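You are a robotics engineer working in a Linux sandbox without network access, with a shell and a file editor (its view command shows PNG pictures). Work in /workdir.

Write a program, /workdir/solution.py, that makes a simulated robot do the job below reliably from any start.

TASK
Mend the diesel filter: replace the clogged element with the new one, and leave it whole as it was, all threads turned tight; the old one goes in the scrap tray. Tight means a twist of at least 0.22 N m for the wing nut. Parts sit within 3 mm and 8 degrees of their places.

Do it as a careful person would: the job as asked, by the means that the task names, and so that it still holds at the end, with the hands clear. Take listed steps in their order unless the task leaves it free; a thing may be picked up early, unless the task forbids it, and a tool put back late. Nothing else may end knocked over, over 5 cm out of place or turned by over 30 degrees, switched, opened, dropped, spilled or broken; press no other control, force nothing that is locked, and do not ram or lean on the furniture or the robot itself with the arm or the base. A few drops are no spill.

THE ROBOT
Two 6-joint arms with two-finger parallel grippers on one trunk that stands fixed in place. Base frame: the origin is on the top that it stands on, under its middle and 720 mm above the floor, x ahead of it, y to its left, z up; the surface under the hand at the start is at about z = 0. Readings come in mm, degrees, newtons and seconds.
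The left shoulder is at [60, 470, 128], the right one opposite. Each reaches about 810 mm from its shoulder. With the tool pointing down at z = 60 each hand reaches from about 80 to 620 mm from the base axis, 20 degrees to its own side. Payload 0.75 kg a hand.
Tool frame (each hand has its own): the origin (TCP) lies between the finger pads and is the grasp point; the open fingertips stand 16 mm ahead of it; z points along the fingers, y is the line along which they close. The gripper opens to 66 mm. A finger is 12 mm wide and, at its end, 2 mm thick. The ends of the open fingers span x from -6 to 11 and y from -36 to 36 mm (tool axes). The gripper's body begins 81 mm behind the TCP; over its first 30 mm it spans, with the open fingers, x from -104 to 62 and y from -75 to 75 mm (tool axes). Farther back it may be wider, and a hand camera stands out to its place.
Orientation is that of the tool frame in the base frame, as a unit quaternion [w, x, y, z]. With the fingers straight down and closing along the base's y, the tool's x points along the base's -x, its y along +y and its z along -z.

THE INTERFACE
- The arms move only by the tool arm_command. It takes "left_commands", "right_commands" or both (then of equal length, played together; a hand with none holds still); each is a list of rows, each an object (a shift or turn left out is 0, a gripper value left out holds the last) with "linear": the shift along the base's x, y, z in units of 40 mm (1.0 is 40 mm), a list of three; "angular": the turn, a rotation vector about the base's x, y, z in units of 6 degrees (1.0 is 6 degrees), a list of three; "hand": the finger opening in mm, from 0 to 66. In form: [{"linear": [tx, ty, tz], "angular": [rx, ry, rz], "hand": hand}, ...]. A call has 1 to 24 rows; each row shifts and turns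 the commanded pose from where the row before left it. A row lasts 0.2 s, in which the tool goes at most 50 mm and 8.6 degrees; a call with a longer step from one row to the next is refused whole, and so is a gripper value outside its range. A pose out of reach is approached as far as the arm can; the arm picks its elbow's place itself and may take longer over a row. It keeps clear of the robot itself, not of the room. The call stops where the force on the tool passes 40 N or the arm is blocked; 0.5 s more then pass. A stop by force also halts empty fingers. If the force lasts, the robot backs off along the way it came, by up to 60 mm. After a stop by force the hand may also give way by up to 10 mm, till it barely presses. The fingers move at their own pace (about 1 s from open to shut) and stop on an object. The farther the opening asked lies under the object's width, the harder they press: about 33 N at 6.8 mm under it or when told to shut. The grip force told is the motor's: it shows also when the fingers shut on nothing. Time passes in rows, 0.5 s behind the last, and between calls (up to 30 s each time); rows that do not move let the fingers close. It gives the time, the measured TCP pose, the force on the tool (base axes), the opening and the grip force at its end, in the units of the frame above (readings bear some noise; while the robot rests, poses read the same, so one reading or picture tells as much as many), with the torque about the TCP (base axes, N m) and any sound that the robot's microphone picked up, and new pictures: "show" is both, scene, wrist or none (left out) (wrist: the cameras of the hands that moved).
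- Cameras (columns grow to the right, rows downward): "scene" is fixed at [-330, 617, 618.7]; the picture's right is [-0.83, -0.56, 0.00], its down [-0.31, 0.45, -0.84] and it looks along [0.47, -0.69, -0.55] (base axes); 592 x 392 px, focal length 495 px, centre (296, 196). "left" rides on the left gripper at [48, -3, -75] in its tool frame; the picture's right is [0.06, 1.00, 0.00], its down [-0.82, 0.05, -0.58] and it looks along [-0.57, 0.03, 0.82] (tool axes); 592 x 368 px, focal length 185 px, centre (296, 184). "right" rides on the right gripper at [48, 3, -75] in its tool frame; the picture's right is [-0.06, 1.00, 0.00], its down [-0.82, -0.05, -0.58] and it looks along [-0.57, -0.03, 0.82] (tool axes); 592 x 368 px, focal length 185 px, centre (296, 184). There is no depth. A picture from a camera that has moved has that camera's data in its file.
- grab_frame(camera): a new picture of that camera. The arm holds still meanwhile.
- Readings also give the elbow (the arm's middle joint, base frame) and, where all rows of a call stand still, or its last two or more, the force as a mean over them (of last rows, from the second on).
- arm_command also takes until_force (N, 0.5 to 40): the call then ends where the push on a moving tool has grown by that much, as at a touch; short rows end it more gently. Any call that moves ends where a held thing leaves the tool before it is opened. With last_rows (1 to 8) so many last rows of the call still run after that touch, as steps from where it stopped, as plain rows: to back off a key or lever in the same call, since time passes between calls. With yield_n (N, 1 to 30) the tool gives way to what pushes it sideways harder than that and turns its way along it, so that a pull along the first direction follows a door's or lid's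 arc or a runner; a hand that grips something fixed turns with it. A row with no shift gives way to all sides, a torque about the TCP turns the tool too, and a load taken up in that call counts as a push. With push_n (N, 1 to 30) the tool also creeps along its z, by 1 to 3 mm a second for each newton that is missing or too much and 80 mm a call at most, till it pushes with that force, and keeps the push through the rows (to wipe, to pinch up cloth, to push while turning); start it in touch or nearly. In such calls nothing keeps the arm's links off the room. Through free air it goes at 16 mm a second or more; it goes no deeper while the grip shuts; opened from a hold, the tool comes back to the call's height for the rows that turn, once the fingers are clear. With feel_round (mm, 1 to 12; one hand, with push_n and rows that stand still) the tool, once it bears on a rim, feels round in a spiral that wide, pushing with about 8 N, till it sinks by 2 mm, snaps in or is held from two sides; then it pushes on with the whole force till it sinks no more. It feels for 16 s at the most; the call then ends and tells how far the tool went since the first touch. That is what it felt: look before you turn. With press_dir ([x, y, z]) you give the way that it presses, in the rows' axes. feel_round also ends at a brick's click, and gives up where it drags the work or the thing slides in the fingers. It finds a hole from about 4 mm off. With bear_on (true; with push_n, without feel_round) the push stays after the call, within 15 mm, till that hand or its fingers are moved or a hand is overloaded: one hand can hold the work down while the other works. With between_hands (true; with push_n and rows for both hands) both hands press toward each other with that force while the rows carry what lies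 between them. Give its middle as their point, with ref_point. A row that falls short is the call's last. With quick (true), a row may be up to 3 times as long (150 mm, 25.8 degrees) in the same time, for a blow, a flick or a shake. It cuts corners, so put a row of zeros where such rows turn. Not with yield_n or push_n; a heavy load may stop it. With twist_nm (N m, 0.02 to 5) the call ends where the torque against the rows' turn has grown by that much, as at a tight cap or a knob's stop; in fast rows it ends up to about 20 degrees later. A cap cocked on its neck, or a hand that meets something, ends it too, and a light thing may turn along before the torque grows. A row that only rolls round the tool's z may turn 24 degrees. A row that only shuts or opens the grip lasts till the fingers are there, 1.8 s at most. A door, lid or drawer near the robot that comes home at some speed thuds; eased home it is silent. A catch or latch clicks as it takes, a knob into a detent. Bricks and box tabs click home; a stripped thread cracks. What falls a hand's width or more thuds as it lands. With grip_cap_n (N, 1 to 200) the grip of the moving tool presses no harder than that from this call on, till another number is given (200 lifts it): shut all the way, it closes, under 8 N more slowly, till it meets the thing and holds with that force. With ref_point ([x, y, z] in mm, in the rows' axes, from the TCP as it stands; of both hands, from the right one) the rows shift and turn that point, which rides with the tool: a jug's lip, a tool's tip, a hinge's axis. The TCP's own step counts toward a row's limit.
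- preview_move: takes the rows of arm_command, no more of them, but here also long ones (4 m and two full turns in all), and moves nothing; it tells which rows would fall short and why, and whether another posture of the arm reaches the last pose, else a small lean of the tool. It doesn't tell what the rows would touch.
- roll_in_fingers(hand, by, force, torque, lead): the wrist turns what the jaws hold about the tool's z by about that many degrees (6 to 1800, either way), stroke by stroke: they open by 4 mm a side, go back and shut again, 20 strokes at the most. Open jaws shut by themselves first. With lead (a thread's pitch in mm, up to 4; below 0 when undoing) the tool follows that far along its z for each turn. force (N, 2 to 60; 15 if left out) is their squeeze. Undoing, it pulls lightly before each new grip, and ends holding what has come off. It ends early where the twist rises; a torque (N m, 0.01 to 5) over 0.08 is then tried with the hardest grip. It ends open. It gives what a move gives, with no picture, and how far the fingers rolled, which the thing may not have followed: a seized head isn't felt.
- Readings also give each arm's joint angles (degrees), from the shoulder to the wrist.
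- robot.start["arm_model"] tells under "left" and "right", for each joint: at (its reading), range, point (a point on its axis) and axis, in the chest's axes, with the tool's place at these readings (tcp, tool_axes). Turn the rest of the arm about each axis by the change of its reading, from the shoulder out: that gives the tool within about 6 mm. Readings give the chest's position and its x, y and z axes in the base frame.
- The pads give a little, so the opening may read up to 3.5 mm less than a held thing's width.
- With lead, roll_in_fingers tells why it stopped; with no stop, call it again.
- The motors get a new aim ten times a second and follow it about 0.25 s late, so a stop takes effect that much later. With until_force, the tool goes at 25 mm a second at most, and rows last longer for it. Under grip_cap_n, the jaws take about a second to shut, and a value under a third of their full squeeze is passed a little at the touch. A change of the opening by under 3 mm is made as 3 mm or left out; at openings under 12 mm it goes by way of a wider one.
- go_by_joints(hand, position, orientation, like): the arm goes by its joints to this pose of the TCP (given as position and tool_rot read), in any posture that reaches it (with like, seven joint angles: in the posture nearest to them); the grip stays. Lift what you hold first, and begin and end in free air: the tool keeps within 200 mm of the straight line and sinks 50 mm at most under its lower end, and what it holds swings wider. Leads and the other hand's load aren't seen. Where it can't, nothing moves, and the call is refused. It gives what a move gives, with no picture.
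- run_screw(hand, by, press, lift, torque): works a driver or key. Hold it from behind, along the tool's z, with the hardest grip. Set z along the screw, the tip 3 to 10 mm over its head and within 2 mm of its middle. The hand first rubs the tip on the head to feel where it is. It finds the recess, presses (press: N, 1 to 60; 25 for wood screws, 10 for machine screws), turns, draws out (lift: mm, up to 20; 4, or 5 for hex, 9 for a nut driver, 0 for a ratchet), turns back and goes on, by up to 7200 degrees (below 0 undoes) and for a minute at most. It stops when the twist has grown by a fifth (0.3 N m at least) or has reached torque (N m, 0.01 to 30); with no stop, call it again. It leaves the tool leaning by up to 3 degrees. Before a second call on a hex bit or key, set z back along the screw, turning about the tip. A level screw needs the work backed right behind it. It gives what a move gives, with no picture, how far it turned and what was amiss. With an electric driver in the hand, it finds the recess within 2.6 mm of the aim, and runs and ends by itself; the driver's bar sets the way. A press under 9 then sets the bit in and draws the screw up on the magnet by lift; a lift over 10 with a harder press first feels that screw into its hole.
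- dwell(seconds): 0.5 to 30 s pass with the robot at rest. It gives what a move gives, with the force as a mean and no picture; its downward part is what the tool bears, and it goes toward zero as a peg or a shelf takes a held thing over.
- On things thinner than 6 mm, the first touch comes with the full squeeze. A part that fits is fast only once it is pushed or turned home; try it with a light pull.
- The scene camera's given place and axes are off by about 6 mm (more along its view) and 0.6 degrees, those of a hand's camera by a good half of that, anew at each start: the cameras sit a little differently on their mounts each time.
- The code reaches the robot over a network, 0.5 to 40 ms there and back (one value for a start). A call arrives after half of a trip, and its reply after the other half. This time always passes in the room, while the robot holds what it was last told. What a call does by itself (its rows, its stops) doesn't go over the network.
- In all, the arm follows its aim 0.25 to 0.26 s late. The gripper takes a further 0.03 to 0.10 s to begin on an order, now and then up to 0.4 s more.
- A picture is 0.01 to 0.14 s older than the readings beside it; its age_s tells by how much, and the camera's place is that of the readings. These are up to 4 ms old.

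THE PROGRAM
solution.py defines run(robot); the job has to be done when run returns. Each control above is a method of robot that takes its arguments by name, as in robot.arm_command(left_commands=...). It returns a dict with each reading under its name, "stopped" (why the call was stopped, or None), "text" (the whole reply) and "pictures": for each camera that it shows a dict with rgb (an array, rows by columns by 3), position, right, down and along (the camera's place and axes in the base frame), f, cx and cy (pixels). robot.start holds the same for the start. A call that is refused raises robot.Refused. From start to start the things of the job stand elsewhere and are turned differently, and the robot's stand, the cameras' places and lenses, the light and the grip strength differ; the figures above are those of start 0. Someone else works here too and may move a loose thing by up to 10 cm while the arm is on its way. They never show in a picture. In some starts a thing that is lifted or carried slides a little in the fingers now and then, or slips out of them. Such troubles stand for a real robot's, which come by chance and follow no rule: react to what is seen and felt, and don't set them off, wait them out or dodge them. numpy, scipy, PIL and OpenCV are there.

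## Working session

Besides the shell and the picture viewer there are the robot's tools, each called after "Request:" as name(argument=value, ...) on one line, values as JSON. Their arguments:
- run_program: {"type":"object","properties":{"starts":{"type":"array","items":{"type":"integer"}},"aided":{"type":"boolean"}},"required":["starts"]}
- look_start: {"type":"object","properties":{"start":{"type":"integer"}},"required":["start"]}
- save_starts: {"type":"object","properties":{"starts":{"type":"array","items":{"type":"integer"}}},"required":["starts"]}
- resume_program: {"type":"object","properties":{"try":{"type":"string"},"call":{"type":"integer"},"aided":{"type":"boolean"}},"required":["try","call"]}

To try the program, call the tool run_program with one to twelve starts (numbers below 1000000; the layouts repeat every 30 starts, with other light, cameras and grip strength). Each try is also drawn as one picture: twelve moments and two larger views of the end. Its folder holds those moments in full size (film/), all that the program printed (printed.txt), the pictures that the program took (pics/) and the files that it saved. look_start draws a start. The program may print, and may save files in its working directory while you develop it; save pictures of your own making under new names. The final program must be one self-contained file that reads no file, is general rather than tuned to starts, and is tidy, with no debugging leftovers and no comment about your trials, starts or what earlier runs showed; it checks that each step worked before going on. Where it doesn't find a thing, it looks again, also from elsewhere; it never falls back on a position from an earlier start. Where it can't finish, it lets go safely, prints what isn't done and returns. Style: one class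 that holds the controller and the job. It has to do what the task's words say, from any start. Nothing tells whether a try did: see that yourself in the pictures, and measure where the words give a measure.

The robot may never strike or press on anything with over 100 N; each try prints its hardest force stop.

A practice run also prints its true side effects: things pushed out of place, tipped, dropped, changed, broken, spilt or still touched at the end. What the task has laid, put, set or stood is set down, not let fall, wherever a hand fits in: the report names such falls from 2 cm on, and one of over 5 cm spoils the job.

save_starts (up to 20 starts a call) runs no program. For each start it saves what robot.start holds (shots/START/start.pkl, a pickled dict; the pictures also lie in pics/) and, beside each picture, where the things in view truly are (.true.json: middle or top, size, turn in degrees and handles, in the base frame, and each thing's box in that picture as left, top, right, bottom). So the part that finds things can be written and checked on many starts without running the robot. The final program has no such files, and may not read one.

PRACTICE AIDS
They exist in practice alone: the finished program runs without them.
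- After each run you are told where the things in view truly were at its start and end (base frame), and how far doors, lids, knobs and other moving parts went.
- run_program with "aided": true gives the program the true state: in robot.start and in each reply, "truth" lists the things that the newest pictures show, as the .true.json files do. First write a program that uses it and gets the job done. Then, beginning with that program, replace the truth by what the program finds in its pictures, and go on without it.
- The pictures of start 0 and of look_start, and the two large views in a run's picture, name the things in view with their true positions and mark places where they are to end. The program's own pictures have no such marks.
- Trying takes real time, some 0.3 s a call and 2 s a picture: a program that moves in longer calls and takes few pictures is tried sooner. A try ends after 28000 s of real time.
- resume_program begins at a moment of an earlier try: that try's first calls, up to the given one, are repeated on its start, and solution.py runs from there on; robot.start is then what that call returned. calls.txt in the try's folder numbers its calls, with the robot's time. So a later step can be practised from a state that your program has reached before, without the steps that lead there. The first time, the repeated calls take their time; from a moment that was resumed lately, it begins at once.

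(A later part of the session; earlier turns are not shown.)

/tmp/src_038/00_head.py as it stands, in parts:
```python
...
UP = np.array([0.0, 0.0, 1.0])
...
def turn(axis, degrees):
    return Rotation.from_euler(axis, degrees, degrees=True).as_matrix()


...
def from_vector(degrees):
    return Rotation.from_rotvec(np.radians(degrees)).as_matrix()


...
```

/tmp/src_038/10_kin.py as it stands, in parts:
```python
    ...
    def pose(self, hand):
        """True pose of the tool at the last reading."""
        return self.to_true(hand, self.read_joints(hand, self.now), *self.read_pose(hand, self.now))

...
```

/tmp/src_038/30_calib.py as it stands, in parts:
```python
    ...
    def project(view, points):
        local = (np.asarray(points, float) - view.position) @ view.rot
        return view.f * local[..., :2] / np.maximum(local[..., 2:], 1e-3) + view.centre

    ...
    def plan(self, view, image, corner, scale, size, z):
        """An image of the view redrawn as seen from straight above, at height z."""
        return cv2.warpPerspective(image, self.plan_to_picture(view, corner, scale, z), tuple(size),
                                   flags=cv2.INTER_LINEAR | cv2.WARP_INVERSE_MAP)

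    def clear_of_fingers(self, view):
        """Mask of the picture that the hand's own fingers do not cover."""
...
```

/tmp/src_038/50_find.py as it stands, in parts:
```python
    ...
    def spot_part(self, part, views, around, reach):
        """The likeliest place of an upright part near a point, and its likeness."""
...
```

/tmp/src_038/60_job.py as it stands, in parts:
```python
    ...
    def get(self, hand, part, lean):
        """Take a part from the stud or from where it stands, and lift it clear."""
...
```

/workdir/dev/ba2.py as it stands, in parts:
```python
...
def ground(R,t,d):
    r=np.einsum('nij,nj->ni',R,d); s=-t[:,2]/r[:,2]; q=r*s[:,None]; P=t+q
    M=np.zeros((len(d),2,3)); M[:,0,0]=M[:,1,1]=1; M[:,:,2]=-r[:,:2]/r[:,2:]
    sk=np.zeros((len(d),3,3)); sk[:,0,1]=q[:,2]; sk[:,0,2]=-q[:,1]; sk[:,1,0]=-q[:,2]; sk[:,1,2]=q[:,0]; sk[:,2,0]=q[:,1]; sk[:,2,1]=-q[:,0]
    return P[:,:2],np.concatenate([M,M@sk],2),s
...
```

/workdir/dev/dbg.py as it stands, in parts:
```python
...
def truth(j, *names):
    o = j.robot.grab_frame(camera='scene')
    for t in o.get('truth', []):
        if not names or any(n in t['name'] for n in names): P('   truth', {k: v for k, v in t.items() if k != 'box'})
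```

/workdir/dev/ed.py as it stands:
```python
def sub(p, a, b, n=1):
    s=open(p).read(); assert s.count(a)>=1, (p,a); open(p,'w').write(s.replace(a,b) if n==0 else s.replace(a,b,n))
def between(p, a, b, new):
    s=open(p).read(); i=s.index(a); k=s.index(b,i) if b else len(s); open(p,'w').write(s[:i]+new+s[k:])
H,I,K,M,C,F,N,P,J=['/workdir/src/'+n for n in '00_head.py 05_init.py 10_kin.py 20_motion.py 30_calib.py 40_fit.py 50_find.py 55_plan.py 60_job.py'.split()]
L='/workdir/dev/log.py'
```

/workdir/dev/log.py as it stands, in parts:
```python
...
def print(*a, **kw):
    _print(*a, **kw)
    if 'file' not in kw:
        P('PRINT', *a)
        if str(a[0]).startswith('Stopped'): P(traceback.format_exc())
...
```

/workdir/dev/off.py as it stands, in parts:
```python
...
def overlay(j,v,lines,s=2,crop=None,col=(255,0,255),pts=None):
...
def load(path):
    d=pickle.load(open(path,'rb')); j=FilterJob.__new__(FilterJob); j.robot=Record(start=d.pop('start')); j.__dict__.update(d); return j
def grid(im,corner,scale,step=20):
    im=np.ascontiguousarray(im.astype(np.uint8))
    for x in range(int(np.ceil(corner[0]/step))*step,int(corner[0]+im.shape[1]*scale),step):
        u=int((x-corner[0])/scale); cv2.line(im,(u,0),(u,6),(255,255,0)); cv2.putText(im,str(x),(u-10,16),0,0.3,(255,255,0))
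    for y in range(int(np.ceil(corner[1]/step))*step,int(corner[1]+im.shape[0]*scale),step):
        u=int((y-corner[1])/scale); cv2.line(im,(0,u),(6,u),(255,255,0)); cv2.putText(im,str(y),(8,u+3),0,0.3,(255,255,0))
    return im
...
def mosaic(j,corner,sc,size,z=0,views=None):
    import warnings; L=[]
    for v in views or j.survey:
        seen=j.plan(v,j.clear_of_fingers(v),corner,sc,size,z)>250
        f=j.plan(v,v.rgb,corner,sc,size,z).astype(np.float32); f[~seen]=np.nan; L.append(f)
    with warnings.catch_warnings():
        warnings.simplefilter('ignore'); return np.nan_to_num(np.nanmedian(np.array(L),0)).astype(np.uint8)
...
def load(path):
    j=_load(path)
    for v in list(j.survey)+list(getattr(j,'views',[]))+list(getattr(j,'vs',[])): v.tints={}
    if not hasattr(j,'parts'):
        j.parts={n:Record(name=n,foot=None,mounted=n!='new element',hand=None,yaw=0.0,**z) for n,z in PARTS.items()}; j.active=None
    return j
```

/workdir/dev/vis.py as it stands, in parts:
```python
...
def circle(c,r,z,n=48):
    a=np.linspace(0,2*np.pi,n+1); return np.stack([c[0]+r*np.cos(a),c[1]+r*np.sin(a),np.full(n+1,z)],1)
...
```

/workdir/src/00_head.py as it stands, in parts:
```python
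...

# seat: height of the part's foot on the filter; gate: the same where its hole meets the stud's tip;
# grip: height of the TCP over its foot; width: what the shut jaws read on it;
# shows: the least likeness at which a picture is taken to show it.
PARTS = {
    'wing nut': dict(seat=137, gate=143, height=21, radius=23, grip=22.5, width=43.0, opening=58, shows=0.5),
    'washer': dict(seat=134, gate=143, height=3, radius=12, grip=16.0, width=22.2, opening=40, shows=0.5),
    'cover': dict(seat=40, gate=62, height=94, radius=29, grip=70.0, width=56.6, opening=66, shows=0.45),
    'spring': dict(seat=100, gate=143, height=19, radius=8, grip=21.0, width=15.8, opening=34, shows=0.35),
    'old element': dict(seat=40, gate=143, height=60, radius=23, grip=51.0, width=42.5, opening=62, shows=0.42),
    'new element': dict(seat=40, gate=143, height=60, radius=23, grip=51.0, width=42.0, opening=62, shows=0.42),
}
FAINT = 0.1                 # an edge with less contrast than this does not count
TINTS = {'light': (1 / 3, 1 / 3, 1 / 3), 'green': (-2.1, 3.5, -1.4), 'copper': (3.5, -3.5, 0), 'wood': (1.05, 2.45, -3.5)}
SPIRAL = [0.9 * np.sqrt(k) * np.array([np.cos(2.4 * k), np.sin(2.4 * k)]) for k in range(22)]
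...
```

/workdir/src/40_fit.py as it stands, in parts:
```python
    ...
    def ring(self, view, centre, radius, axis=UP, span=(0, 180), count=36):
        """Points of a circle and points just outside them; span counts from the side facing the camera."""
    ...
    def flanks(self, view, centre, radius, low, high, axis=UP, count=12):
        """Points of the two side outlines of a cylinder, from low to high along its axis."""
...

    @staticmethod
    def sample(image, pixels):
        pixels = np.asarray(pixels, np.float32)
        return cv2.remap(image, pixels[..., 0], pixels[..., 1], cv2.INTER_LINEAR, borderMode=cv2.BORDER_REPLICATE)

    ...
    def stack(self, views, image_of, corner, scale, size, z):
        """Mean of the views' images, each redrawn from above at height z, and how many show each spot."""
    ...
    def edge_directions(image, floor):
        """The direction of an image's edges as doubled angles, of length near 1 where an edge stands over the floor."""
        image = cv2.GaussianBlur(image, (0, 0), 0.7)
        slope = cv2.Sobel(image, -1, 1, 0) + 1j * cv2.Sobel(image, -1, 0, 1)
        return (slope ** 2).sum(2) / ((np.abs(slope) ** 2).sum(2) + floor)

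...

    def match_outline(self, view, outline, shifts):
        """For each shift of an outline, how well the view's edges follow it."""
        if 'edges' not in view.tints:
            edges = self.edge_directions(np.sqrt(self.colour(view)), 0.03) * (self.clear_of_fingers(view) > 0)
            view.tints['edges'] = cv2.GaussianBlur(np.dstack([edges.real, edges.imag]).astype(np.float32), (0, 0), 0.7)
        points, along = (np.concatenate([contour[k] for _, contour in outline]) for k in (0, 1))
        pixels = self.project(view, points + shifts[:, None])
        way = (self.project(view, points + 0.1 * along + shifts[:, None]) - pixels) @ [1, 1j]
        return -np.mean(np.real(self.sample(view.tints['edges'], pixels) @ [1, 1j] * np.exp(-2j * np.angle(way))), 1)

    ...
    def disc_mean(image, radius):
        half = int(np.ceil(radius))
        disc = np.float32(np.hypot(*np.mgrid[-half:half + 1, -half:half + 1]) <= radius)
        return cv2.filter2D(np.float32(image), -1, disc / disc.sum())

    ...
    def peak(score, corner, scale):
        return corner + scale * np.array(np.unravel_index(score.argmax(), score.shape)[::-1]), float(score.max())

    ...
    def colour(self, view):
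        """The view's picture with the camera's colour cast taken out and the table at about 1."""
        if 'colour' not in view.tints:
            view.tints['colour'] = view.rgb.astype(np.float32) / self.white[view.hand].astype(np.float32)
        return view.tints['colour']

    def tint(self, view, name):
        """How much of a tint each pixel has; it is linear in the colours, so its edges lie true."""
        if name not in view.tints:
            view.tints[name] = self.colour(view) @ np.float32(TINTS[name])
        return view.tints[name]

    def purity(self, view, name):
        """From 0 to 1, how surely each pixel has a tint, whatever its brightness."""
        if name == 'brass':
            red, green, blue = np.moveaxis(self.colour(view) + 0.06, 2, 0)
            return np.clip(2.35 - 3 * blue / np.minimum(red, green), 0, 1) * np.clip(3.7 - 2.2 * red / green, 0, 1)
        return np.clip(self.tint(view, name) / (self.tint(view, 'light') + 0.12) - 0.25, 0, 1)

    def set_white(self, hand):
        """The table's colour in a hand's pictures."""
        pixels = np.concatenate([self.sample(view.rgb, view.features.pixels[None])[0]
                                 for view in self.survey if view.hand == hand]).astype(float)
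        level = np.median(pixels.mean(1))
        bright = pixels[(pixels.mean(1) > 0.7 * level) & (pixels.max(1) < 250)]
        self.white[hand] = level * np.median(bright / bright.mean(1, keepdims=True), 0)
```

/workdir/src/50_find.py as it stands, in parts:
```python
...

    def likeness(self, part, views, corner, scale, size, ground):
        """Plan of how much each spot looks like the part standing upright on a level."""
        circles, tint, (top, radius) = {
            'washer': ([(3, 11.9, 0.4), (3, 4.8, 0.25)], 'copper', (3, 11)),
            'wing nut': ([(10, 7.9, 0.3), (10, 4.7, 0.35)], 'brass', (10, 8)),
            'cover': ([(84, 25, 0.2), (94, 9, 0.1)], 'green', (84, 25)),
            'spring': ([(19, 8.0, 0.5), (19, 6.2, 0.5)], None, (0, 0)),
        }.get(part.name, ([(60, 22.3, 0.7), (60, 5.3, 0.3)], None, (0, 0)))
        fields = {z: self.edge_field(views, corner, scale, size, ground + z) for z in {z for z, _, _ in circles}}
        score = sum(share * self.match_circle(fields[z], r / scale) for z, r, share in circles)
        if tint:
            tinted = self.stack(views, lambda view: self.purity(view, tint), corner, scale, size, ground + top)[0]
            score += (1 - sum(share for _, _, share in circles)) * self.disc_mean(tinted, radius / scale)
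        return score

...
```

View /tmp/m.png

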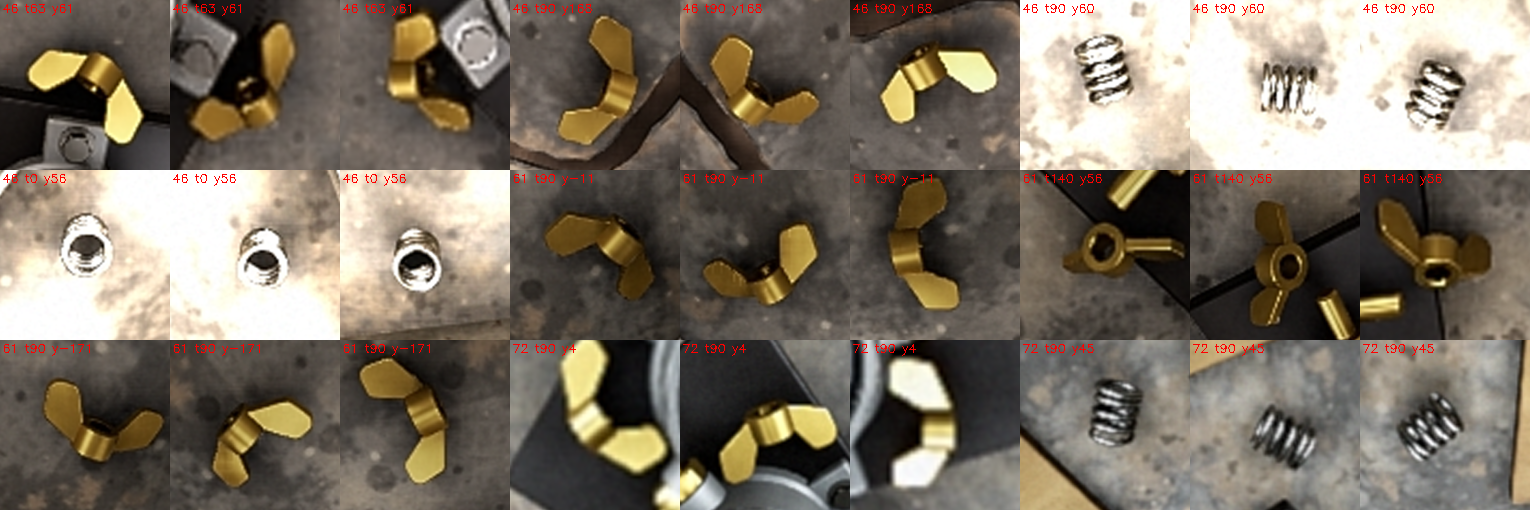

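```bash
cd /workdir; cat > /tmp/nov.py <<'E'
exec(open('/workdir/dev/off.py').read())
def look_of(j,v):
    if 'look' not in v.tints:
        c=np.log(cv2.GaussianBlur(j.colour(v),(0,0),0.7)+0.12); l=c.mean(2)
        v.tints['look']=np.dstack([l,2.5*(c[...,0]-c[...,1]),2*(c[...,1]-c[...,2])])
    return v.tints['look']
def novelty(j,views,corner,sc,size,z):
    """min over views of distance to the nearest survey view"""
    def plans(vs,z):
        out=[]
        for v in vs:
            seen=cv2.erode(j.plan(v,j.clear_of_fingers(v),corner,sc,size,z),np.ones((5,5)))>250
            f=j.plan(v,look_of(j,v),corner,sc,size,z); f[~seen]=np.nan; out.append(f)
        return out
    D=[]
    olds=plans(j.survey,0)
    for v,new in zip(views,plans(views,0)):
        ds=[]
        for old in olds:
            d=new-old; ok=~np.isnan(d[...,0]); d=np.nan_to_num(d)
            m=cv2.blur(d,(41,41))/np.maximum(cv2.blur(np.float32(ok),(41,41)),1e-3)[...,None]
            e=cv2.GaussianBlur(np.minimum(np.linalg.norm(d-m,axis=2),0.6)*ok,(0,0),1.5); e[~ok]=np.nan; ds.append(e)
        e=np.sort(ds,0)[1]
        k=(v.position[2]-z)/v.position[2]; c=(v.position[:2]-corner)/sc
        D.append(cv2.warpAffine(e,np.array([[k,0,c[0]*(1-k)],[0,k,c[1]*(1-k)]]),size,borderValue=np.nan))
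    D=np.sort(D,0); n=(~np.isnan(D)).sum(0)
    return np.where(n>=2,np.nan_to_num(D[0]),0)
if __name__=='__main__':
  ims=[]
  for s in (46,61,64,72):
    j=load('runs/040_start%d/state.pkl'%s)
    for d in j.drops:
        p=j.parts[d.name]; c=np.array(d.truth['centre']); sc=1.5; size=(300,300); corner=d.at[:2]-225; t0=time.time()
        n=novelty(j,d.far,corner,sc,size,8 if p.height<50 else 25); m=j.disc_mean(n,(9 if p.height<50 else 22)/sc)
        spots=corner+sc*np.dstack(np.meshgrid(np.arange(300),np.arange(300)))
        for nme,t in d.far[0].truth.items():
            if nme!=d.truth['name'] and any(k in nme for k in ('element','cover','washer','wing','spring')): m[np.linalg.norm(spots-t['centre'][:2],axis=2)<max(t['size'])/2+10]=0
        out=[]; mm=m.copy()
        for k in range(6):
            pk,val=j.peak(mm,corner,sc); out.append('%s%.2f'%('*' if np.linalg.norm(pk-c[:2])<(20 if p.height<50 else 40) else '',val)); mm[np.linalg.norm(spots-pk,axis=2)<30]=0
        print(s,'%-12s t%3d dist %3d'%(d.name,d.truth['tilt'],np.linalg.norm(c[:2]-d.at[:2])),' '.join(out),'%.1fs'%(time.time()-t0))
        if d.name in('spring','old element'):
            im=cv2.cvtColor(np.uint8(np.clip(n*500,0,255)),cv2.COLOR_GRAY2RGB); cv2.circle(im,tuple(((c[:2]-corner)/sc).astype(int)),25,(255,0,0)); ims.append(im)
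  ims+= [ims[0]*0]*(-len(ims)%5)
  cv2.imwrite('/tmp/m.png',np.vstack([np.hstack(ims[k:k+5]) for k in range(0,len(ims),5)])[...,::-1])
E
python3 /tmp/nov.py
```

```text
46 wing nut     t 63 dist 155 0.51 0.45 0.45 0.44 0.41 0.39 0.5s
46 wing nut     t  0 dist  83 0.51 *0.50 0.47 0.44 0.43 0.41 0.3s
46 wing nut     t 90 dist  30 *0.55 0.51 0.47 0.46 0.40 0.39 0.3s
46 spring       t 90 dist  76 0.55 0.51 0.50 0.49 0.45 0.41 0.5s
46 spring       t  0 dist 104 0.55 0.51 0.50 0.48 0.45 0.41 0.3s
46 washer       t180 dist  52 *0.53 0.52 0.49 0.49 0.45 0.44 0.3s
46 old element  t  0 dist  29 0.27 0.26 0.23 0.22 0.22 0.22 0.3s
46 new element  t 90 dist  65 *0.48 *0.44 0.41 *0.41 0.40 0.35 0.4s
46 cover        t 90 dist  97 0.56 0.56 0.53 *0.51 *0.50 0.47 0.4s
61 wing nut     t  0 dist  44 0.58 *0.57 0.54 0.50 0.49 0.49 0.5s
61 wing nut     t 90 dist  28 *0.58 0.57 0.54 0.50 0.50 0.49 0.3s
61 wing nut     t140 dist  86 0.57 *0.54 0.54 0.49 0.49 0.49 0.3s
61 wing nut     t 90 dist  10 0.57 *0.56 0.54 0.49 0.49 0.49 0.3s
61 washer       t180 dist  38 0.59 *0.57 0.57 0.57 0.57 0.57 0.3s
61 old element  t 90 dist  61 *0.47 0.44 0.40 *0.36 0.34 *0.34 0.3s
61 new element  t 90 dist  65 *0.49 *0.47 *0.42 *0.41 0.31 0.30 0.3s
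61 cover        t 90 dist  96 *0.47 *0.43 *0.42 0.37 0.35 0.34 0.3s
64 washer       t  0 dist   4 *0.56 0.34 0.29 0.25 0.24 0.23 0.4s
64 old element  t 90 dist  76 *0.47 0.44 *0.37 0.37 0.36 0.35 0.3s
64 new element  t 90 dist  75 *0.53 *0.51 0.50 0.50 0.47 0.46 0.3s
64 cover        t 78 dist  97 0.42 *0.40 0.34 0.30 0.27 0.26 0.3s
72 wing nut     t  0 dist  17 0.56 0.50 *0.47 0.43 0.42 0.38 0.4s
72 wing nut     t  0 dist   4 0.56 *0.53 0.49 0.43 0.40 0.38 0.3s
72 wing nut     t  0 dist 165 0.56 *0.50 0.49 0.44 0.41 0.38 0.3s
72 wing nut     t 90 dist  99 *0.59 0.56 0.50 0.43 0.41 0.37 0.3s
72 spring       t 90 dist  70 0.56 0.50 0.44 0.41 0.38 0.36 0.3s
72 washer       t180 dist  13 *0.55 0.53 0.36 0.29 0.28 0.25 0.3s
72 old element  t 81 dist  71 *0.43 0.35 0.31 *0.30 0.26 0.26 0.3s
72 new element  t 89 dist  63 *0.38 *0.35 *0.29 *0.24 *0.22 0.20 0.3s
72 cover        t 90 dist  60 *0.45 0.45 0.43 *0.42 *0.40 0.38 0.3s
```

View /tmp/m.png

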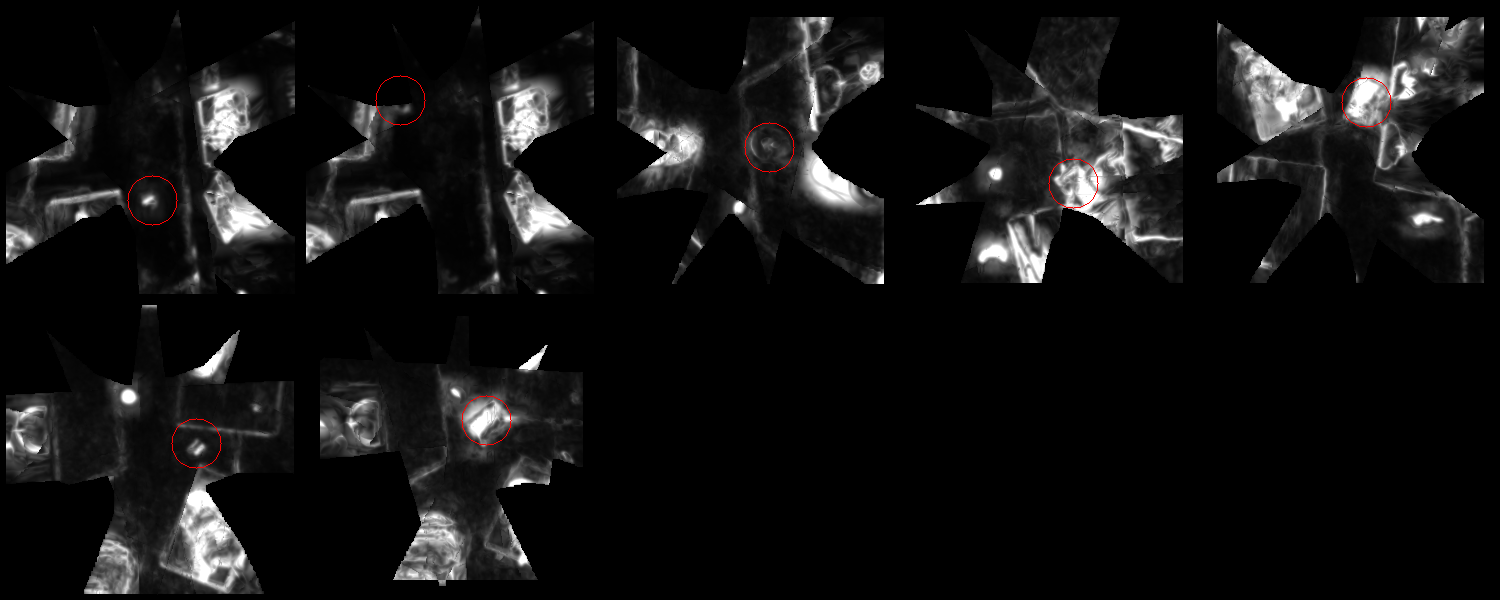

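```bash
cd /workdir; cat > /tmp/a.py <<'E'
exec(open('/workdir/dev/off.py').read())
ims=[]
for s,name,k,z,half in ((46,'wing nut',2,8,30),(61,'wing nut',1,8,30),(61,'wing nut',3,8,30),(72,'cover',0,29,70),(61,'old element',0,22,70)):
    j=load('runs/040_start%d/state.pkl'%s); d=[d for d in j.drops if d.name==name][k]; c=np.array(d.truth['centre']); row=[]
    for v in d.near:
        sc=half/150; im=j.plan(v,v.rgb,c[:2]-half,sc,(300,300),z); row.append(grid(im,np.array([-half,-half]),sc,10 if half<40 else 20))
    ims.append(np.vstack(row))
cv2.imwrite('/tmp/m.png',np.hstack(ims)[...,::-1])
E
python3 /tmp/a.py
```

```text
(no output)
```

View /tmp/m.png

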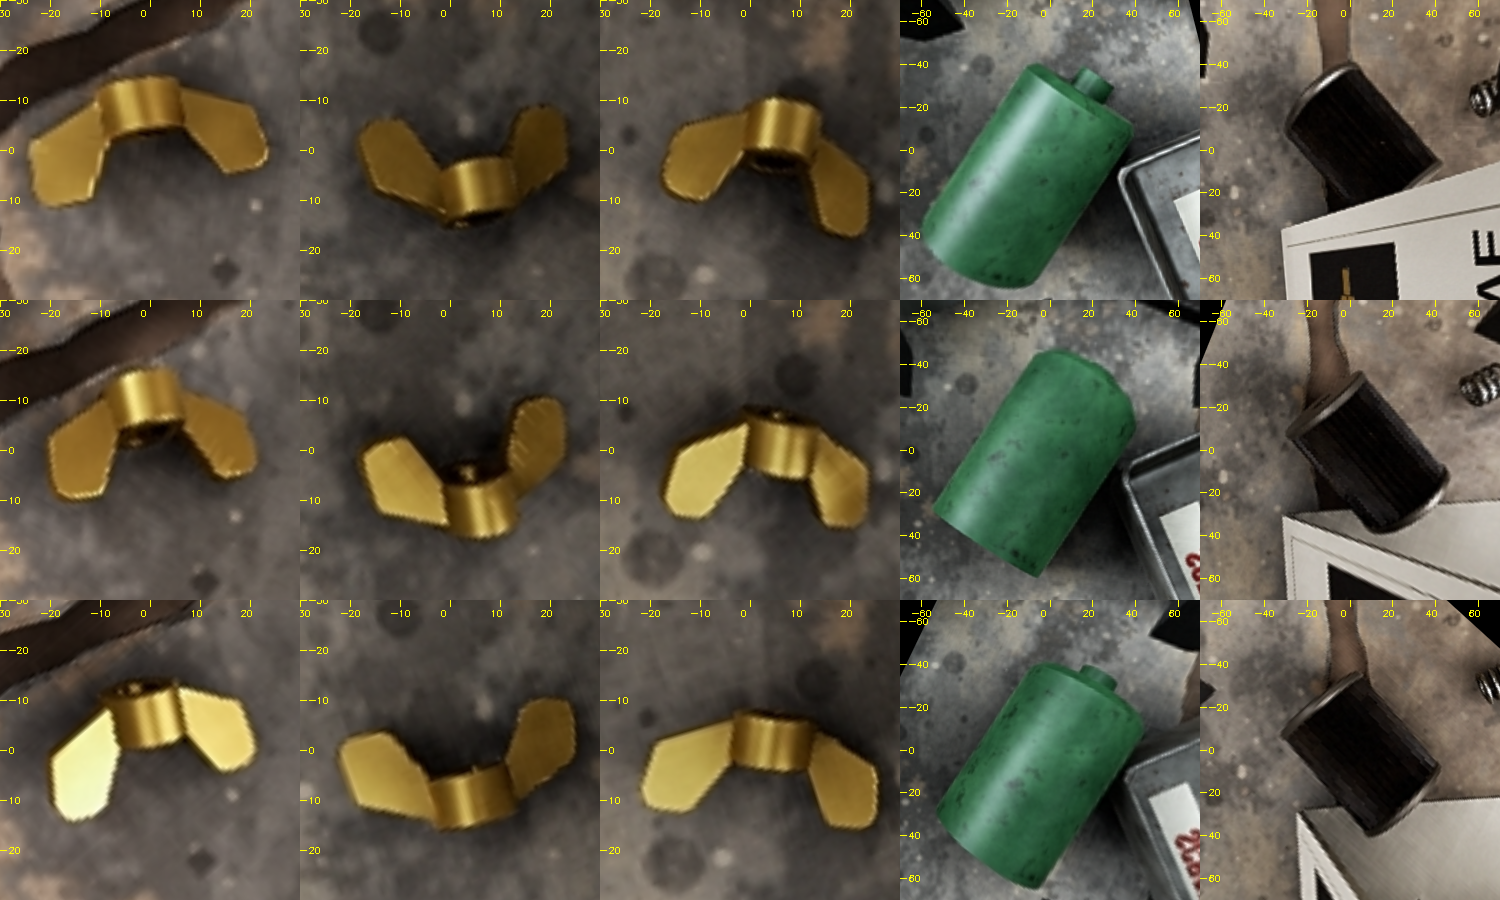

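```bash
cd /workdir; cat > /tmp/a.py <<'E'
exec(open('/workdir/dev/off.py').read())
j=load('runs/040_start61/state.pkl')
k=[i for i,t in enumerate(j.trace) if t['stopped']][0]
for t in j.trace[k-4:k+1]: print(t['n'],t['tool'],t['right_position'],t['right_force'],t['right_joint angles'],t['stack'][-1:] )
ims=[]
for s in (61,64):
    j=load('runs/040_start%d/state.pkl'%s); corner=np.array([-160.,-420]); 
    m=mosaic(j,corner,1.4,(520,600)); t=cv2.resize(j.ground.tall,None,fx=2/1.4,fy=2/1.4); t=np.pad(t,((0,0),(0,520-t.shape[1])))
    m[...,0]=np.where(t>15,np.clip(m[...,0]+t*0.6,0,255),m[...,0]); ims.append(grid(m,corner,1.4,50))
cv2.imwrite('/tmp/m.png',np.hstack(ims+[cv2.resize(load('runs/040_start61/state.pkl').robot.start['pictures']['scene']['rgb'],(906,600))])[...,::-1])
E
python3 /tmp/a.py
```

```text
Traceback (most recent call last):
  File "/tmp/a.py", line 4, in <module>
    for t in j.trace[k-4:k+1]: print(t['n'],t['tool'],t['right_position'],t['right_force'],t['right_joint angles'],t['stack'][-1:] )
                                                      ~^^^^^^^^^^^^^^^^^^
KeyError: 'right_position'
```

View /tmp/m.png

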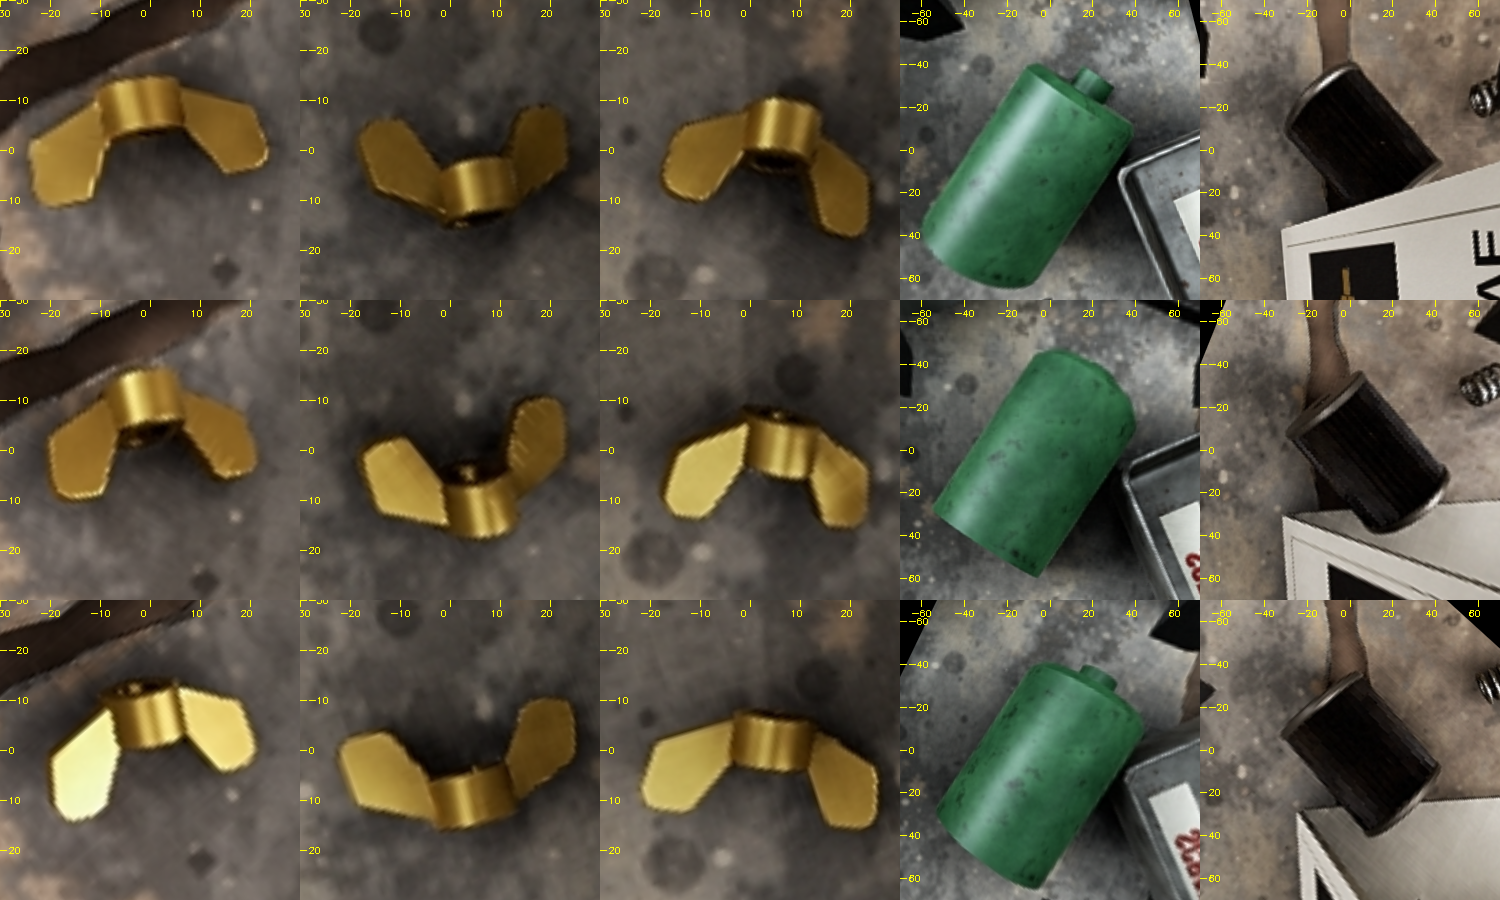

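```bash
cd /workdir; cat > /tmp/a.py <<'E'
exec(open('/workdir/dev/off.py').read())
j=load('runs/040_start61/state.pkl')
k=[i for i,t in enumerate(j.trace) if t.get('stopped')][0]
for t in j.trace[k-4:k+1]: print(t['n'],t['tool'],t.get('right_position'),t.get('right_force'),t.get('right_joint angles'),t['stack'][-1:] )
ims=[]
for s in (61,64):
    j=load('runs/040_start%d/state.pkl'%s); corner=np.array([-160.,-420]); 
    m=mosaic(j,corner,2,(380,420)); t=j.ground.tall; t=np.pad(t,((0,0),(0,380-t.shape[1])))
    m[...,0]=np.where(t>15,np.clip(m[...,0]+t*0.6,0,255),m[...,0]); ims.append(grid(m,corner,2,50))
cv2.imwrite('/tmp/m.png',np.hstack(ims+[cv2.resize(load('runs/040_start61/state.pkl').robot.start['pictures']['scene']['rgb'],(634,420))])[...,::-1])
E
python3 /tmp/a.py
```

```text
539 grab_frame None None None []
540 arm_command [425.0, -363.8, 187.0] [-0.2, 0.0, -3.3] [17.0, 5.4, 0.0, 91.3, -1.5, 84.9, 3.8] []
541 go_by_joints [425.1, -363.8, 187.3] [0.3, 0.8, -3.4] [17.0, 5.3, 0.0, 91.2, -1.5, 84.9, 3.8] []
542 arm_command [433.1, -365.7, 187.3] [-5.3, -2.1, -1.3] [16.3, 6.6, 0.0, 89.5, -1.3, 85.2, -106.5] []
543 arm_command [437.7, -359.4, 164.2] [-3.9, -0.9, -0.8] [15.7, 5.8, 0.0, 95.1, 1.2, 76.4, -107.9] []
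```

View /tmp/m.png

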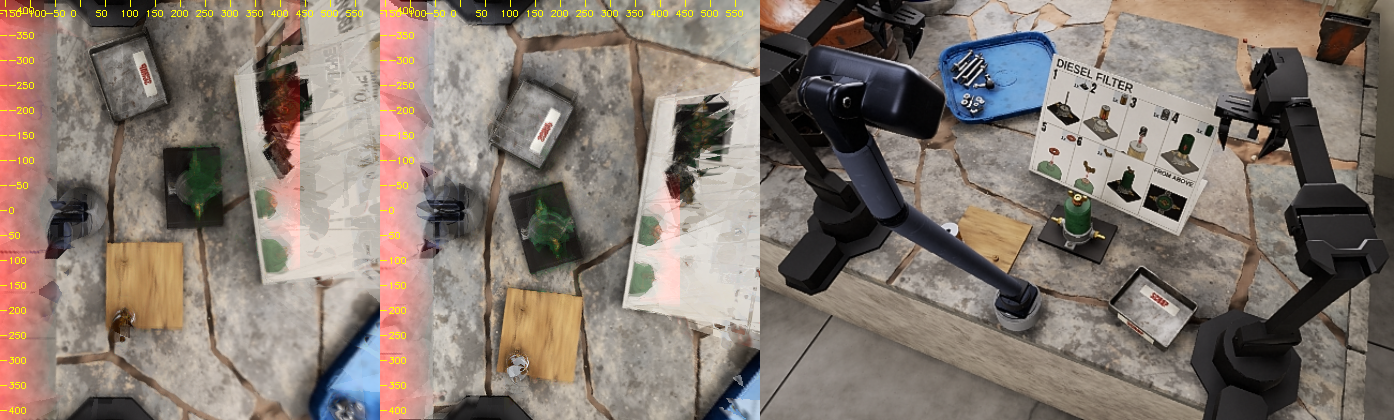

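```bash
cd /workdir; cat > /tmp/e.py <<'E'
exec(open('/workdir/dev/ed.py').read())
between(F,"    def match_outline(","    @staticmethod\n    def match_shape",'''    def match_outline(self, view, contours, shifts):
        """For each shift of some contours, how well the view's edges follow them, and the share of them in view."""
        if 'edges' not in view.tints:
            seen = self.clear_of_fingers(view) > 0
            edges = self.edge_directions(np.sqrt(self.colour(view)), 0.03) * seen
            view.tints['edges'] = cv2.GaussianBlur(np.dstack([edges.real, edges.imag, seen]).astype(np.float32), (0, 0), 0.7)
            view.tints['edges'][[0, -1]] = view.tints['edges'][:, [0, -1]] = 0
        points, along = (np.concatenate([contour[k] for contour in contours]) for k in (0, 1))
        doubled = 2 * np.angle((self.project(view, points + 0.1 * along) - self.project(view, points)) @ [1, 1j])
        edges = self.sample(view.tints['edges'], self.project(view, points + shifts[:, None]))
        return -(edges[..., 0] @ np.cos(doubled) + edges[..., 1] @ np.sin(doubled)) / len(points), edges[..., 2].mean(1)

''')
sub(N,"    def likeness(",'''    def side_outline(self, part, view, foot, axis, roll):
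        """The edges that a part shows when it lies with its foot at a point, and points of its body."""
        def end(z, radius, facing, count=12):
            whole = facing * axis @ (view.position - foot - z * axis) > 0
            return self.ring(view, foot + z * axis, radius, axis, (0, 180 if whole else 80), count)

        body = foot + np.linspace(0.1, 0.95, 6)[:, None] * part.height * axis
        if part.name == 'spring':
            return [self.ring(view, foot + z * axis, 7.5, axis, (0, 70), 6) for z in range(1, 20, 3)], body
        if part.name == 'wing nut':
            across = from_vector(roll * axis) @ np.cross(UP, axis)
            wings = [foot + WING @ [side * across, axis] for side in (-1, 1)]
            contours = [(wing[:-1] + share * np.diff(wing, axis=0), np.diff(wing, axis=0))
                        for wing in wings for share in (0.2, 0.5, 0.8)]
            body = [body[1], body[2]] + [(wing[k] + wing[-1 - k]) / 2 for wing in wings for k in (0, 1, 2)]
            return contours + [end(0, 7.9, -1, 6), end(10, 7.9, 1, 6)], np.array(body)
        if part.name == 'washer':
            return [end(0, 11.9, -1), end(3, 11.9, 1)], self.ring(view, body[3], 10, axis, (0, 90), 6)[0]
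        if part.name == 'cover':
            return [end(0, 28.9, -1), self.flanks(view, foot, 28.9, 4, 74, axis), end(84, 26, 1), end(94, 9, 1, 6),
                    self.flanks(view, foot, 9, 87, 92, axis, 3)], body
        return [end(0, 22.4, -1, 16), end(60, 22.4, 1, 16), self.flanks(view, foot, 21.5, 5, 55, axis)], body

    def spot_lying(self, part, views, middle, reach, step, headings, rolls=(0,)):
        """The likeliest pose, as likeness, middle, heading and roll, of a lying part with its middle near a point."""
        ticks = np.arange(-(reach // step), reach // step + 1) * step
        shifts, found = np.array([(x, y, 0) for x in ticks for y in ticks]), []
        for heading in headings:
            axis = turn('z', heading)[:, 0]
            for roll in rolls:
                total, count = 0, 0
                for view in views:
                    contours, body = self.side_outline(part, view, middle - part.height / 2 * axis, axis, roll)
                    score, seen = self.match_outline(view, contours, shifts)
                    if part.tint:
                        tinted = self.sample(self.purity(view, part.tint), self.project(view, body + shifts[:, None]))
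                        score = 0.65 * score + 0.35 * seen * tinted.mean(1)
                    total, count = total + score, count + seen
                score = total / np.maximum(count, 0.5 * count + 1)
                found.append((score.max(), middle + shifts[score.argmax()], heading, roll))
        return max(found, key=lambda pose: pose[0])

    def likeness(''')
sub(N,'''        circles, tint, (top, radius) = {
            'washer': ([(3, 11.9, 0.4), (3, 4.8, 0.25)], 'copper', (3, 11)),
            'wing nut': ([(10, 7.9, 0.3), (10, 4.7, 0.35)], 'brass', (10, 8)),
            'cover': ([(84, 25, 0.2), (94, 9, 0.1)], 'green', (84, 25)),
            'spring': ([(19, 8.0, 0.5), (19, 6.2, 0.5)], None, (0, 0)),
        }.get(part.name, ([(60, 22.3, 0.7), (60, 5.3, 0.3)], None, (0, 0)))
''','''        circles = {
            'washer': [(3, 11.9, 0.4), (3, 4.8, 0.25)],
            'wing nut': [(10, 7.9, 0.3), (10, 4.7, 0.35)],
            'cover': [(84, 25, 0.2), (94, 9, 0.1)],
            'spring': [(19, 8.0, 0.5), (19, 6.2, 0.5)],
        }.get(part.name, [(60, 22.3, 0.7), (60, 5.3, 0.3)])
''')
sub(N,'''        if tint:
            tinted = self.stack(views, lambda view: self.purity(view, tint), corner, scale, size, ground + top)[0]''','''        if part.tint:
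            top, radius, _ = circles[0]
            tinted = self.stack(views, lambda view: self.purity(view, part.tint), corner, scale, size, ground + top)[0]''')
between(F,"    def purity(","    def set_white",'''    def purity(self, view, name):
        """From 0 to 1, how surely each pixel has a tint, whatever its brightness."""
        if ('pure', name) not in view.tints:
            red, green, blue = np.moveaxis(self.colour(view) + 0.06, 2, 0)
            if name == 'brass':
                pure = np.clip(2.35 - 3 * blue / np.minimum(red, green), 0, 1) * np.clip(3.7 - 2.2 * red / green, 0, 1)
            else:
                pure = np.clip(self.tint(view, name) / (self.tint(view, 'light') + 0.12) - 0.25, 0, 1)
            view.tints['pure', name] = pure
        return view.tints['pure', name]

''')
between(H,"# seat: height","FAINT",'''# seat: height of the part's foot on the filter; gate: the same where its hole meets the stud's tip;
# girth: height of its axis when it lies; grip: height of the TCP over its foot; width: what the shut jaws read on it;
# shows: the least likeness at which a picture is taken to show it.
PARTS = {
    'wing nut': dict(seat=137, gate=143, height=21, radius=23, girth=8, grip=22.5, width=43.0, opening=58, tint='brass', shows=0.5),
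    'washer': dict(seat=134, gate=143, height=3, radius=12, girth=12, grip=16.0, width=22.2, opening=40, tint='copper', shows=0.5),
    'cover': dict(seat=40, gate=62, height=94, radius=29, girth=29, grip=70.0, width=56.6, opening=66, tint='green', shows=0.45),
    'spring': dict(seat=100, gate=143, height=19, radius=8, girth=8, grip=21.0, width=15.8, opening=34, tint=None, shows=0.35),
    'old element': dict(seat=40, gate=143, height=60, radius=23, girth=22, grip=51.0, width=42.5, opening=62, tint=None, shows=0.42),
    'new element': dict(seat=40, gate=143, height=60, radius=23, girth=22, grip=51.0, width=42.0, opening=62, tint=None, shows=0.42),
}
WING = np.array([(8.5, 2), (19.5, 7.5), (22.3, 14), (21.5, 20.5), (14, 21), (8.5, 10.5)])    # outward and upward
''')
E
python3 /tmp/e.py; cat >> dev/off.py <<'E'
_load2=load
def load(path):
    j=_load2(path)
    for n,p in j.parts.items(): p.__dict__.update(PARTS[n]); p.__dict__.setdefault('axis',UP)
    return j
E
cat > /tmp/a.py <<'E'
exec(open('/workdir/dev/off.py').read())
for s in (46,61,64,72):
    j=load('runs/040_start%d/state.pkl'%s)
    for d in j.drops:
        p=j.parts[d.name]; c=np.array(d.truth['centre'],float); t0=time.time(); res=[]
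        lying=10<d.truth['tilt']<170
        if not lying and p.height<10: continue
        for x in range(-120,121,48):
            for y in range(-120,121,48):
                if np.hypot(x,y)<150: res.append(j.spot_lying(p,d.far,np.r_[d.at[:2]+[x,y],p.girth+3],24,2.4 if p.height<50 else 3,range(0,360 if p.name in('cover','wing nut') else 180,15)))
        res.sort(key=lambda r:-r[0]); t1=time.time()-t0
        good=[r for r in res if np.linalg.norm(r[1][:2]-c[:2])<15]; bad=[r for r in res if np.linalg.norm(r[1][:2]-c[:2])>p.height+10]
        near=max((j.spot_lying(p,d.near,np.r_[c[:2],p.girth+l],10,1.2,range(0,360,10),(-17,0,17) if p.name=='wing nut' else (0,)) for l in (0,5,10)),key=lambda r:r[0])
        up=j.spot_part(p,d.near,np.r_[c[:2],0],10)[1]
        print(s,'%-11s t%3d y%4d dist %3d | far %.2f'%(d.name,d.truth['tilt'],d.truth['yaw'],np.linalg.norm(c[:2]-d.at[:2]),good[0][0] if good else 0),'false',np.array([r[0] for r in bad[:3]]),'| near %.2f'%near[0],near[1]-c,near[2:],'upright %.2f %.0fs'%(up,t1))
E
python3 /tmp/a.py
```

```text
46 wing nut    t 63 y  61 dist 155 | far 0.25 false [0.28 0.28 0.25] | near 0.54 [ 0.  -2.4  2. ] (150, 17) upright 0.41 4s
46 wing nut    t  0 y 130 dist  83 | far 0.28 false [0.29 0.28 0.25] | near 0.26 [ 9.6 -8.4 -3. ] (70, 0) upright 0.66 4s
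46 wing nut    t 90 y 168 dist  30 | far 0.55 false [0.28 0.28 0.26] | near 0.62 [ 0.  -2.4  0. ] (80, 17) upright 0.45 4s
46 spring      t 90 y  60 dist  76 | far 0.00 false [0.61 0.53 0.49] | near 0.32 [0.  1.2 0. ] (150, 0) upright 0.22 2s
46 spring      t  0 y  56 dist 104 | far 0.00 false [0.57 0.49 0.48] | near 0.16 [ 9.6 -3.6 -2. ] (330, 0) upright 0.66 2s
46 old element t  0 y -29 dist  29 | far 0.22 false [0.3  0.28 0.28] | near 0.24 [-2.4 -6.  -8. ] (160, 0) upright 0.67 1s
46 new element t 90 y-107 dist  65 | far 0.47 false [0.32 0.31 0.3 ] | near 0.54 [-1.2 -2.4  0. ] (160, 0) upright 0.17 1s
46 cover       t 90 y-110 dist  97 | far 0.56 false [0.18 0.17 0.16] | near 0.73 [ 0.  -4.8  0. ] (340, 0) upright 0.49 3s
61 wing nut    t  0 y -61 dist  44 | far 0.28 false [0.19 0.19 0.19] | near 0.26 [ 7.2 -1.2 -3. ] (50, 17) upright 0.77 3s
61 wing nut    t 90 y -11 dist  28 | far 0.58 false [0.2  0.2  0.19] | near 0.70 [3.6 3.6 0. ] (260, -17) upright 0.40 3s
61 wing nut    t140 y  56 dist  86 | far 0.53 false [0.19 0.19 0.19] | near 0.40 [ 2.4  3.6 -3. ] (330, 17) upright 0.42 3s
61 wing nut    t 90 y-171 dist  10 | far 0.61 false [0.21 0.19 0.19] | near 0.67 [4.8 3.6 0. ] (100, 17) upright 0.48 3s
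61 old element t 90 y -36 dist  61 | far 0.48 false [0.29 0.27 0.27] | near 0.62 [6. 0. 0.] (50, 0) upright 0.19 1s
61 new element t 90 y  11 dist  65 | far 0.57 false [0.3  0.3  0.28] | near 0.66 [1.2 4.8 0. ] (280, 0) upright 0.18 1s
61 cover       t 90 y  -8 dist  96 | far 0.65 false [0.25 0.23 0.22] | near 0.76 [2.4 2.4 0. ] (80, 0) upright 0.53 3s
64 old element t 90 y-159 dist  76 | far 0.45 false [0.37 0.34 0.33] | near 0.56 [-3.6  2.4  0. ] (290, 0) upright 0.20 1s
64 new element t 90 y  80 dist  75 | far 0.42 false [0.29 0.22 0.2 ] | near 0.59 [-3.6  2.4  0. ] (350, 0) upright 0.13 1s
64 cover       t 78 y -99 dist  97 | far 0.58 false [0.22 0.17 0.17] | near 0.59 [-8.4  3.6 -3. ] (330, 0) upright 0.60 4s
72 wing nut    t  0 y   0 dist  17 | far 0.00 false [0.32 0.2  0.2 ] | near 0.28 [-4.8  9.6 -3. ] (60, -17) upright 0.68 4s
72 wing nut    t  0 y-115 dist   4 | far 0.25 false [0.27 0.21 0.2 ] | near 0.27 [-4.8  3.6  2. ] (130, 0) upright 0.67 3s
72 wing nut    t  0 y -11 dist 165 | far 0.00 false [0.32 0.22 0.22] | near 0.27 [-4.8  7.2 -3. ] (60, -17) upright 0.68 3s
72 wing nut    t 90 y   4 dist  99 | far 0.46 false [0.32 0.21 0.2 ] | near 0.54 [-1.2  6.  -2. ] (100, 0) upright 0.29 3s
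72 spring      t 90 y  45 dist  70 | far 0.00 false [0.65 0.57 0.55] | near 0.30 [3.6 1.2 0. ] (130, 0) upright 0.19 2s
72 old element t 81 y  40 dist  71 | far 0.59 false [0.3  0.29 0.29] | near 0.60 [ 0.   4.8 -4. ] (320, 0) upright 0.17 1s
72 new element t 89 y  15 dist  63 | far 0.62 false [0.25 0.25 0.24] | near 0.57 [ 1.2  6.  -3. ] (110, 0) upright 0.18 1s
72 cover       t 90 y  33 dist  60 | far 0.59 false [0.21 0.19 0.17] | near 0.63 [-3.6  4.8  0. ] (300, 0) upright 0.51 3s
```

```bash
cd /workdir; cat > /tmp/a.py <<'E'
exec(open('/workdir/dev/off.py').read())
rows=[]
for s in (46,72):
    j=load('runs/040_start%d/state.pkl'%s); d=[d for d in j.drops if d.name=='spring'][0]; p=j.parts['spring']; c=np.array(d.truth['centre'],float)
    r=j.spot_lying(p,d.near,np.r_[c[:2],8],10,1.2,range(0,180,10)); ax=turn('z',r[2])[:,0]; row=[]
    for v in d.near+d.far:
        pts=np.concatenate([k[0] for k in j.side_outline(p,v,r[1]-9.5*ax,ax,0)[0]])
        row.append(overlay(j,v,[],s=6,crop=(r[1],20),pts=j.project(v,pts) if v is d.near[0] else None))
    rows.append(np.hstack(row))
j=load('runs/038_start46/state.pkl'); row=[]; p=j.parts['cover']
for i,v in enumerate(j.views):
    if 'cover' in v.stack[0] and not v.load and len(row)<6 and ('inspect' in v.stack[-1] or 'set_down' in v.stack[-1] or 'fetch' in v.stack[-1]):
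        f=np.r_[v.stud,40] if 'inspect' in v.stack[-1] else v.feet['cover'][0]
        print(i,v.hand,v.stack[-1][:20],j.spot_part(p,[v],f,5),f,j.white[v.hand])
        im=overlay(j,v,[],s=2,crop=(f+70*UP,60)); row.append(im)
        vv=Record(**v.__dict__); vv.rgb=np.uint8(255*np.dstack([j.purity(v,'green')]*3)); row.append(overlay(j,vv,[],s=2,crop=(f+70*UP,60)))
rows.append(np.hstack((row+[row[0]*0]*6)[:6]))
cv2.imwrite('/tmp/m.png',np.vstack(rows)[...,::-1])
E
python3 /tmp/a.py
```

```text
35 right set_down(right, [ 21 (array([ 212.23, -148.36,    0.  ]), 0.5805142521858215) [ 212.23 -144.16    0.  ] [218.62 202.4  182.12]
50 right fetch(right, cover,  (array([ 210.31, -149.11,    0.  ]), 0.5313504338264465) [ 210.31 -147.71    0.  ] [218.62 202.4  182.12]
53 right inspect(right, cover (array([125.3 ,  15.62,  40.  ]), 0.41919630765914917) [123.9   19.82  40.  ] [218.62 202.4  182.12]
```

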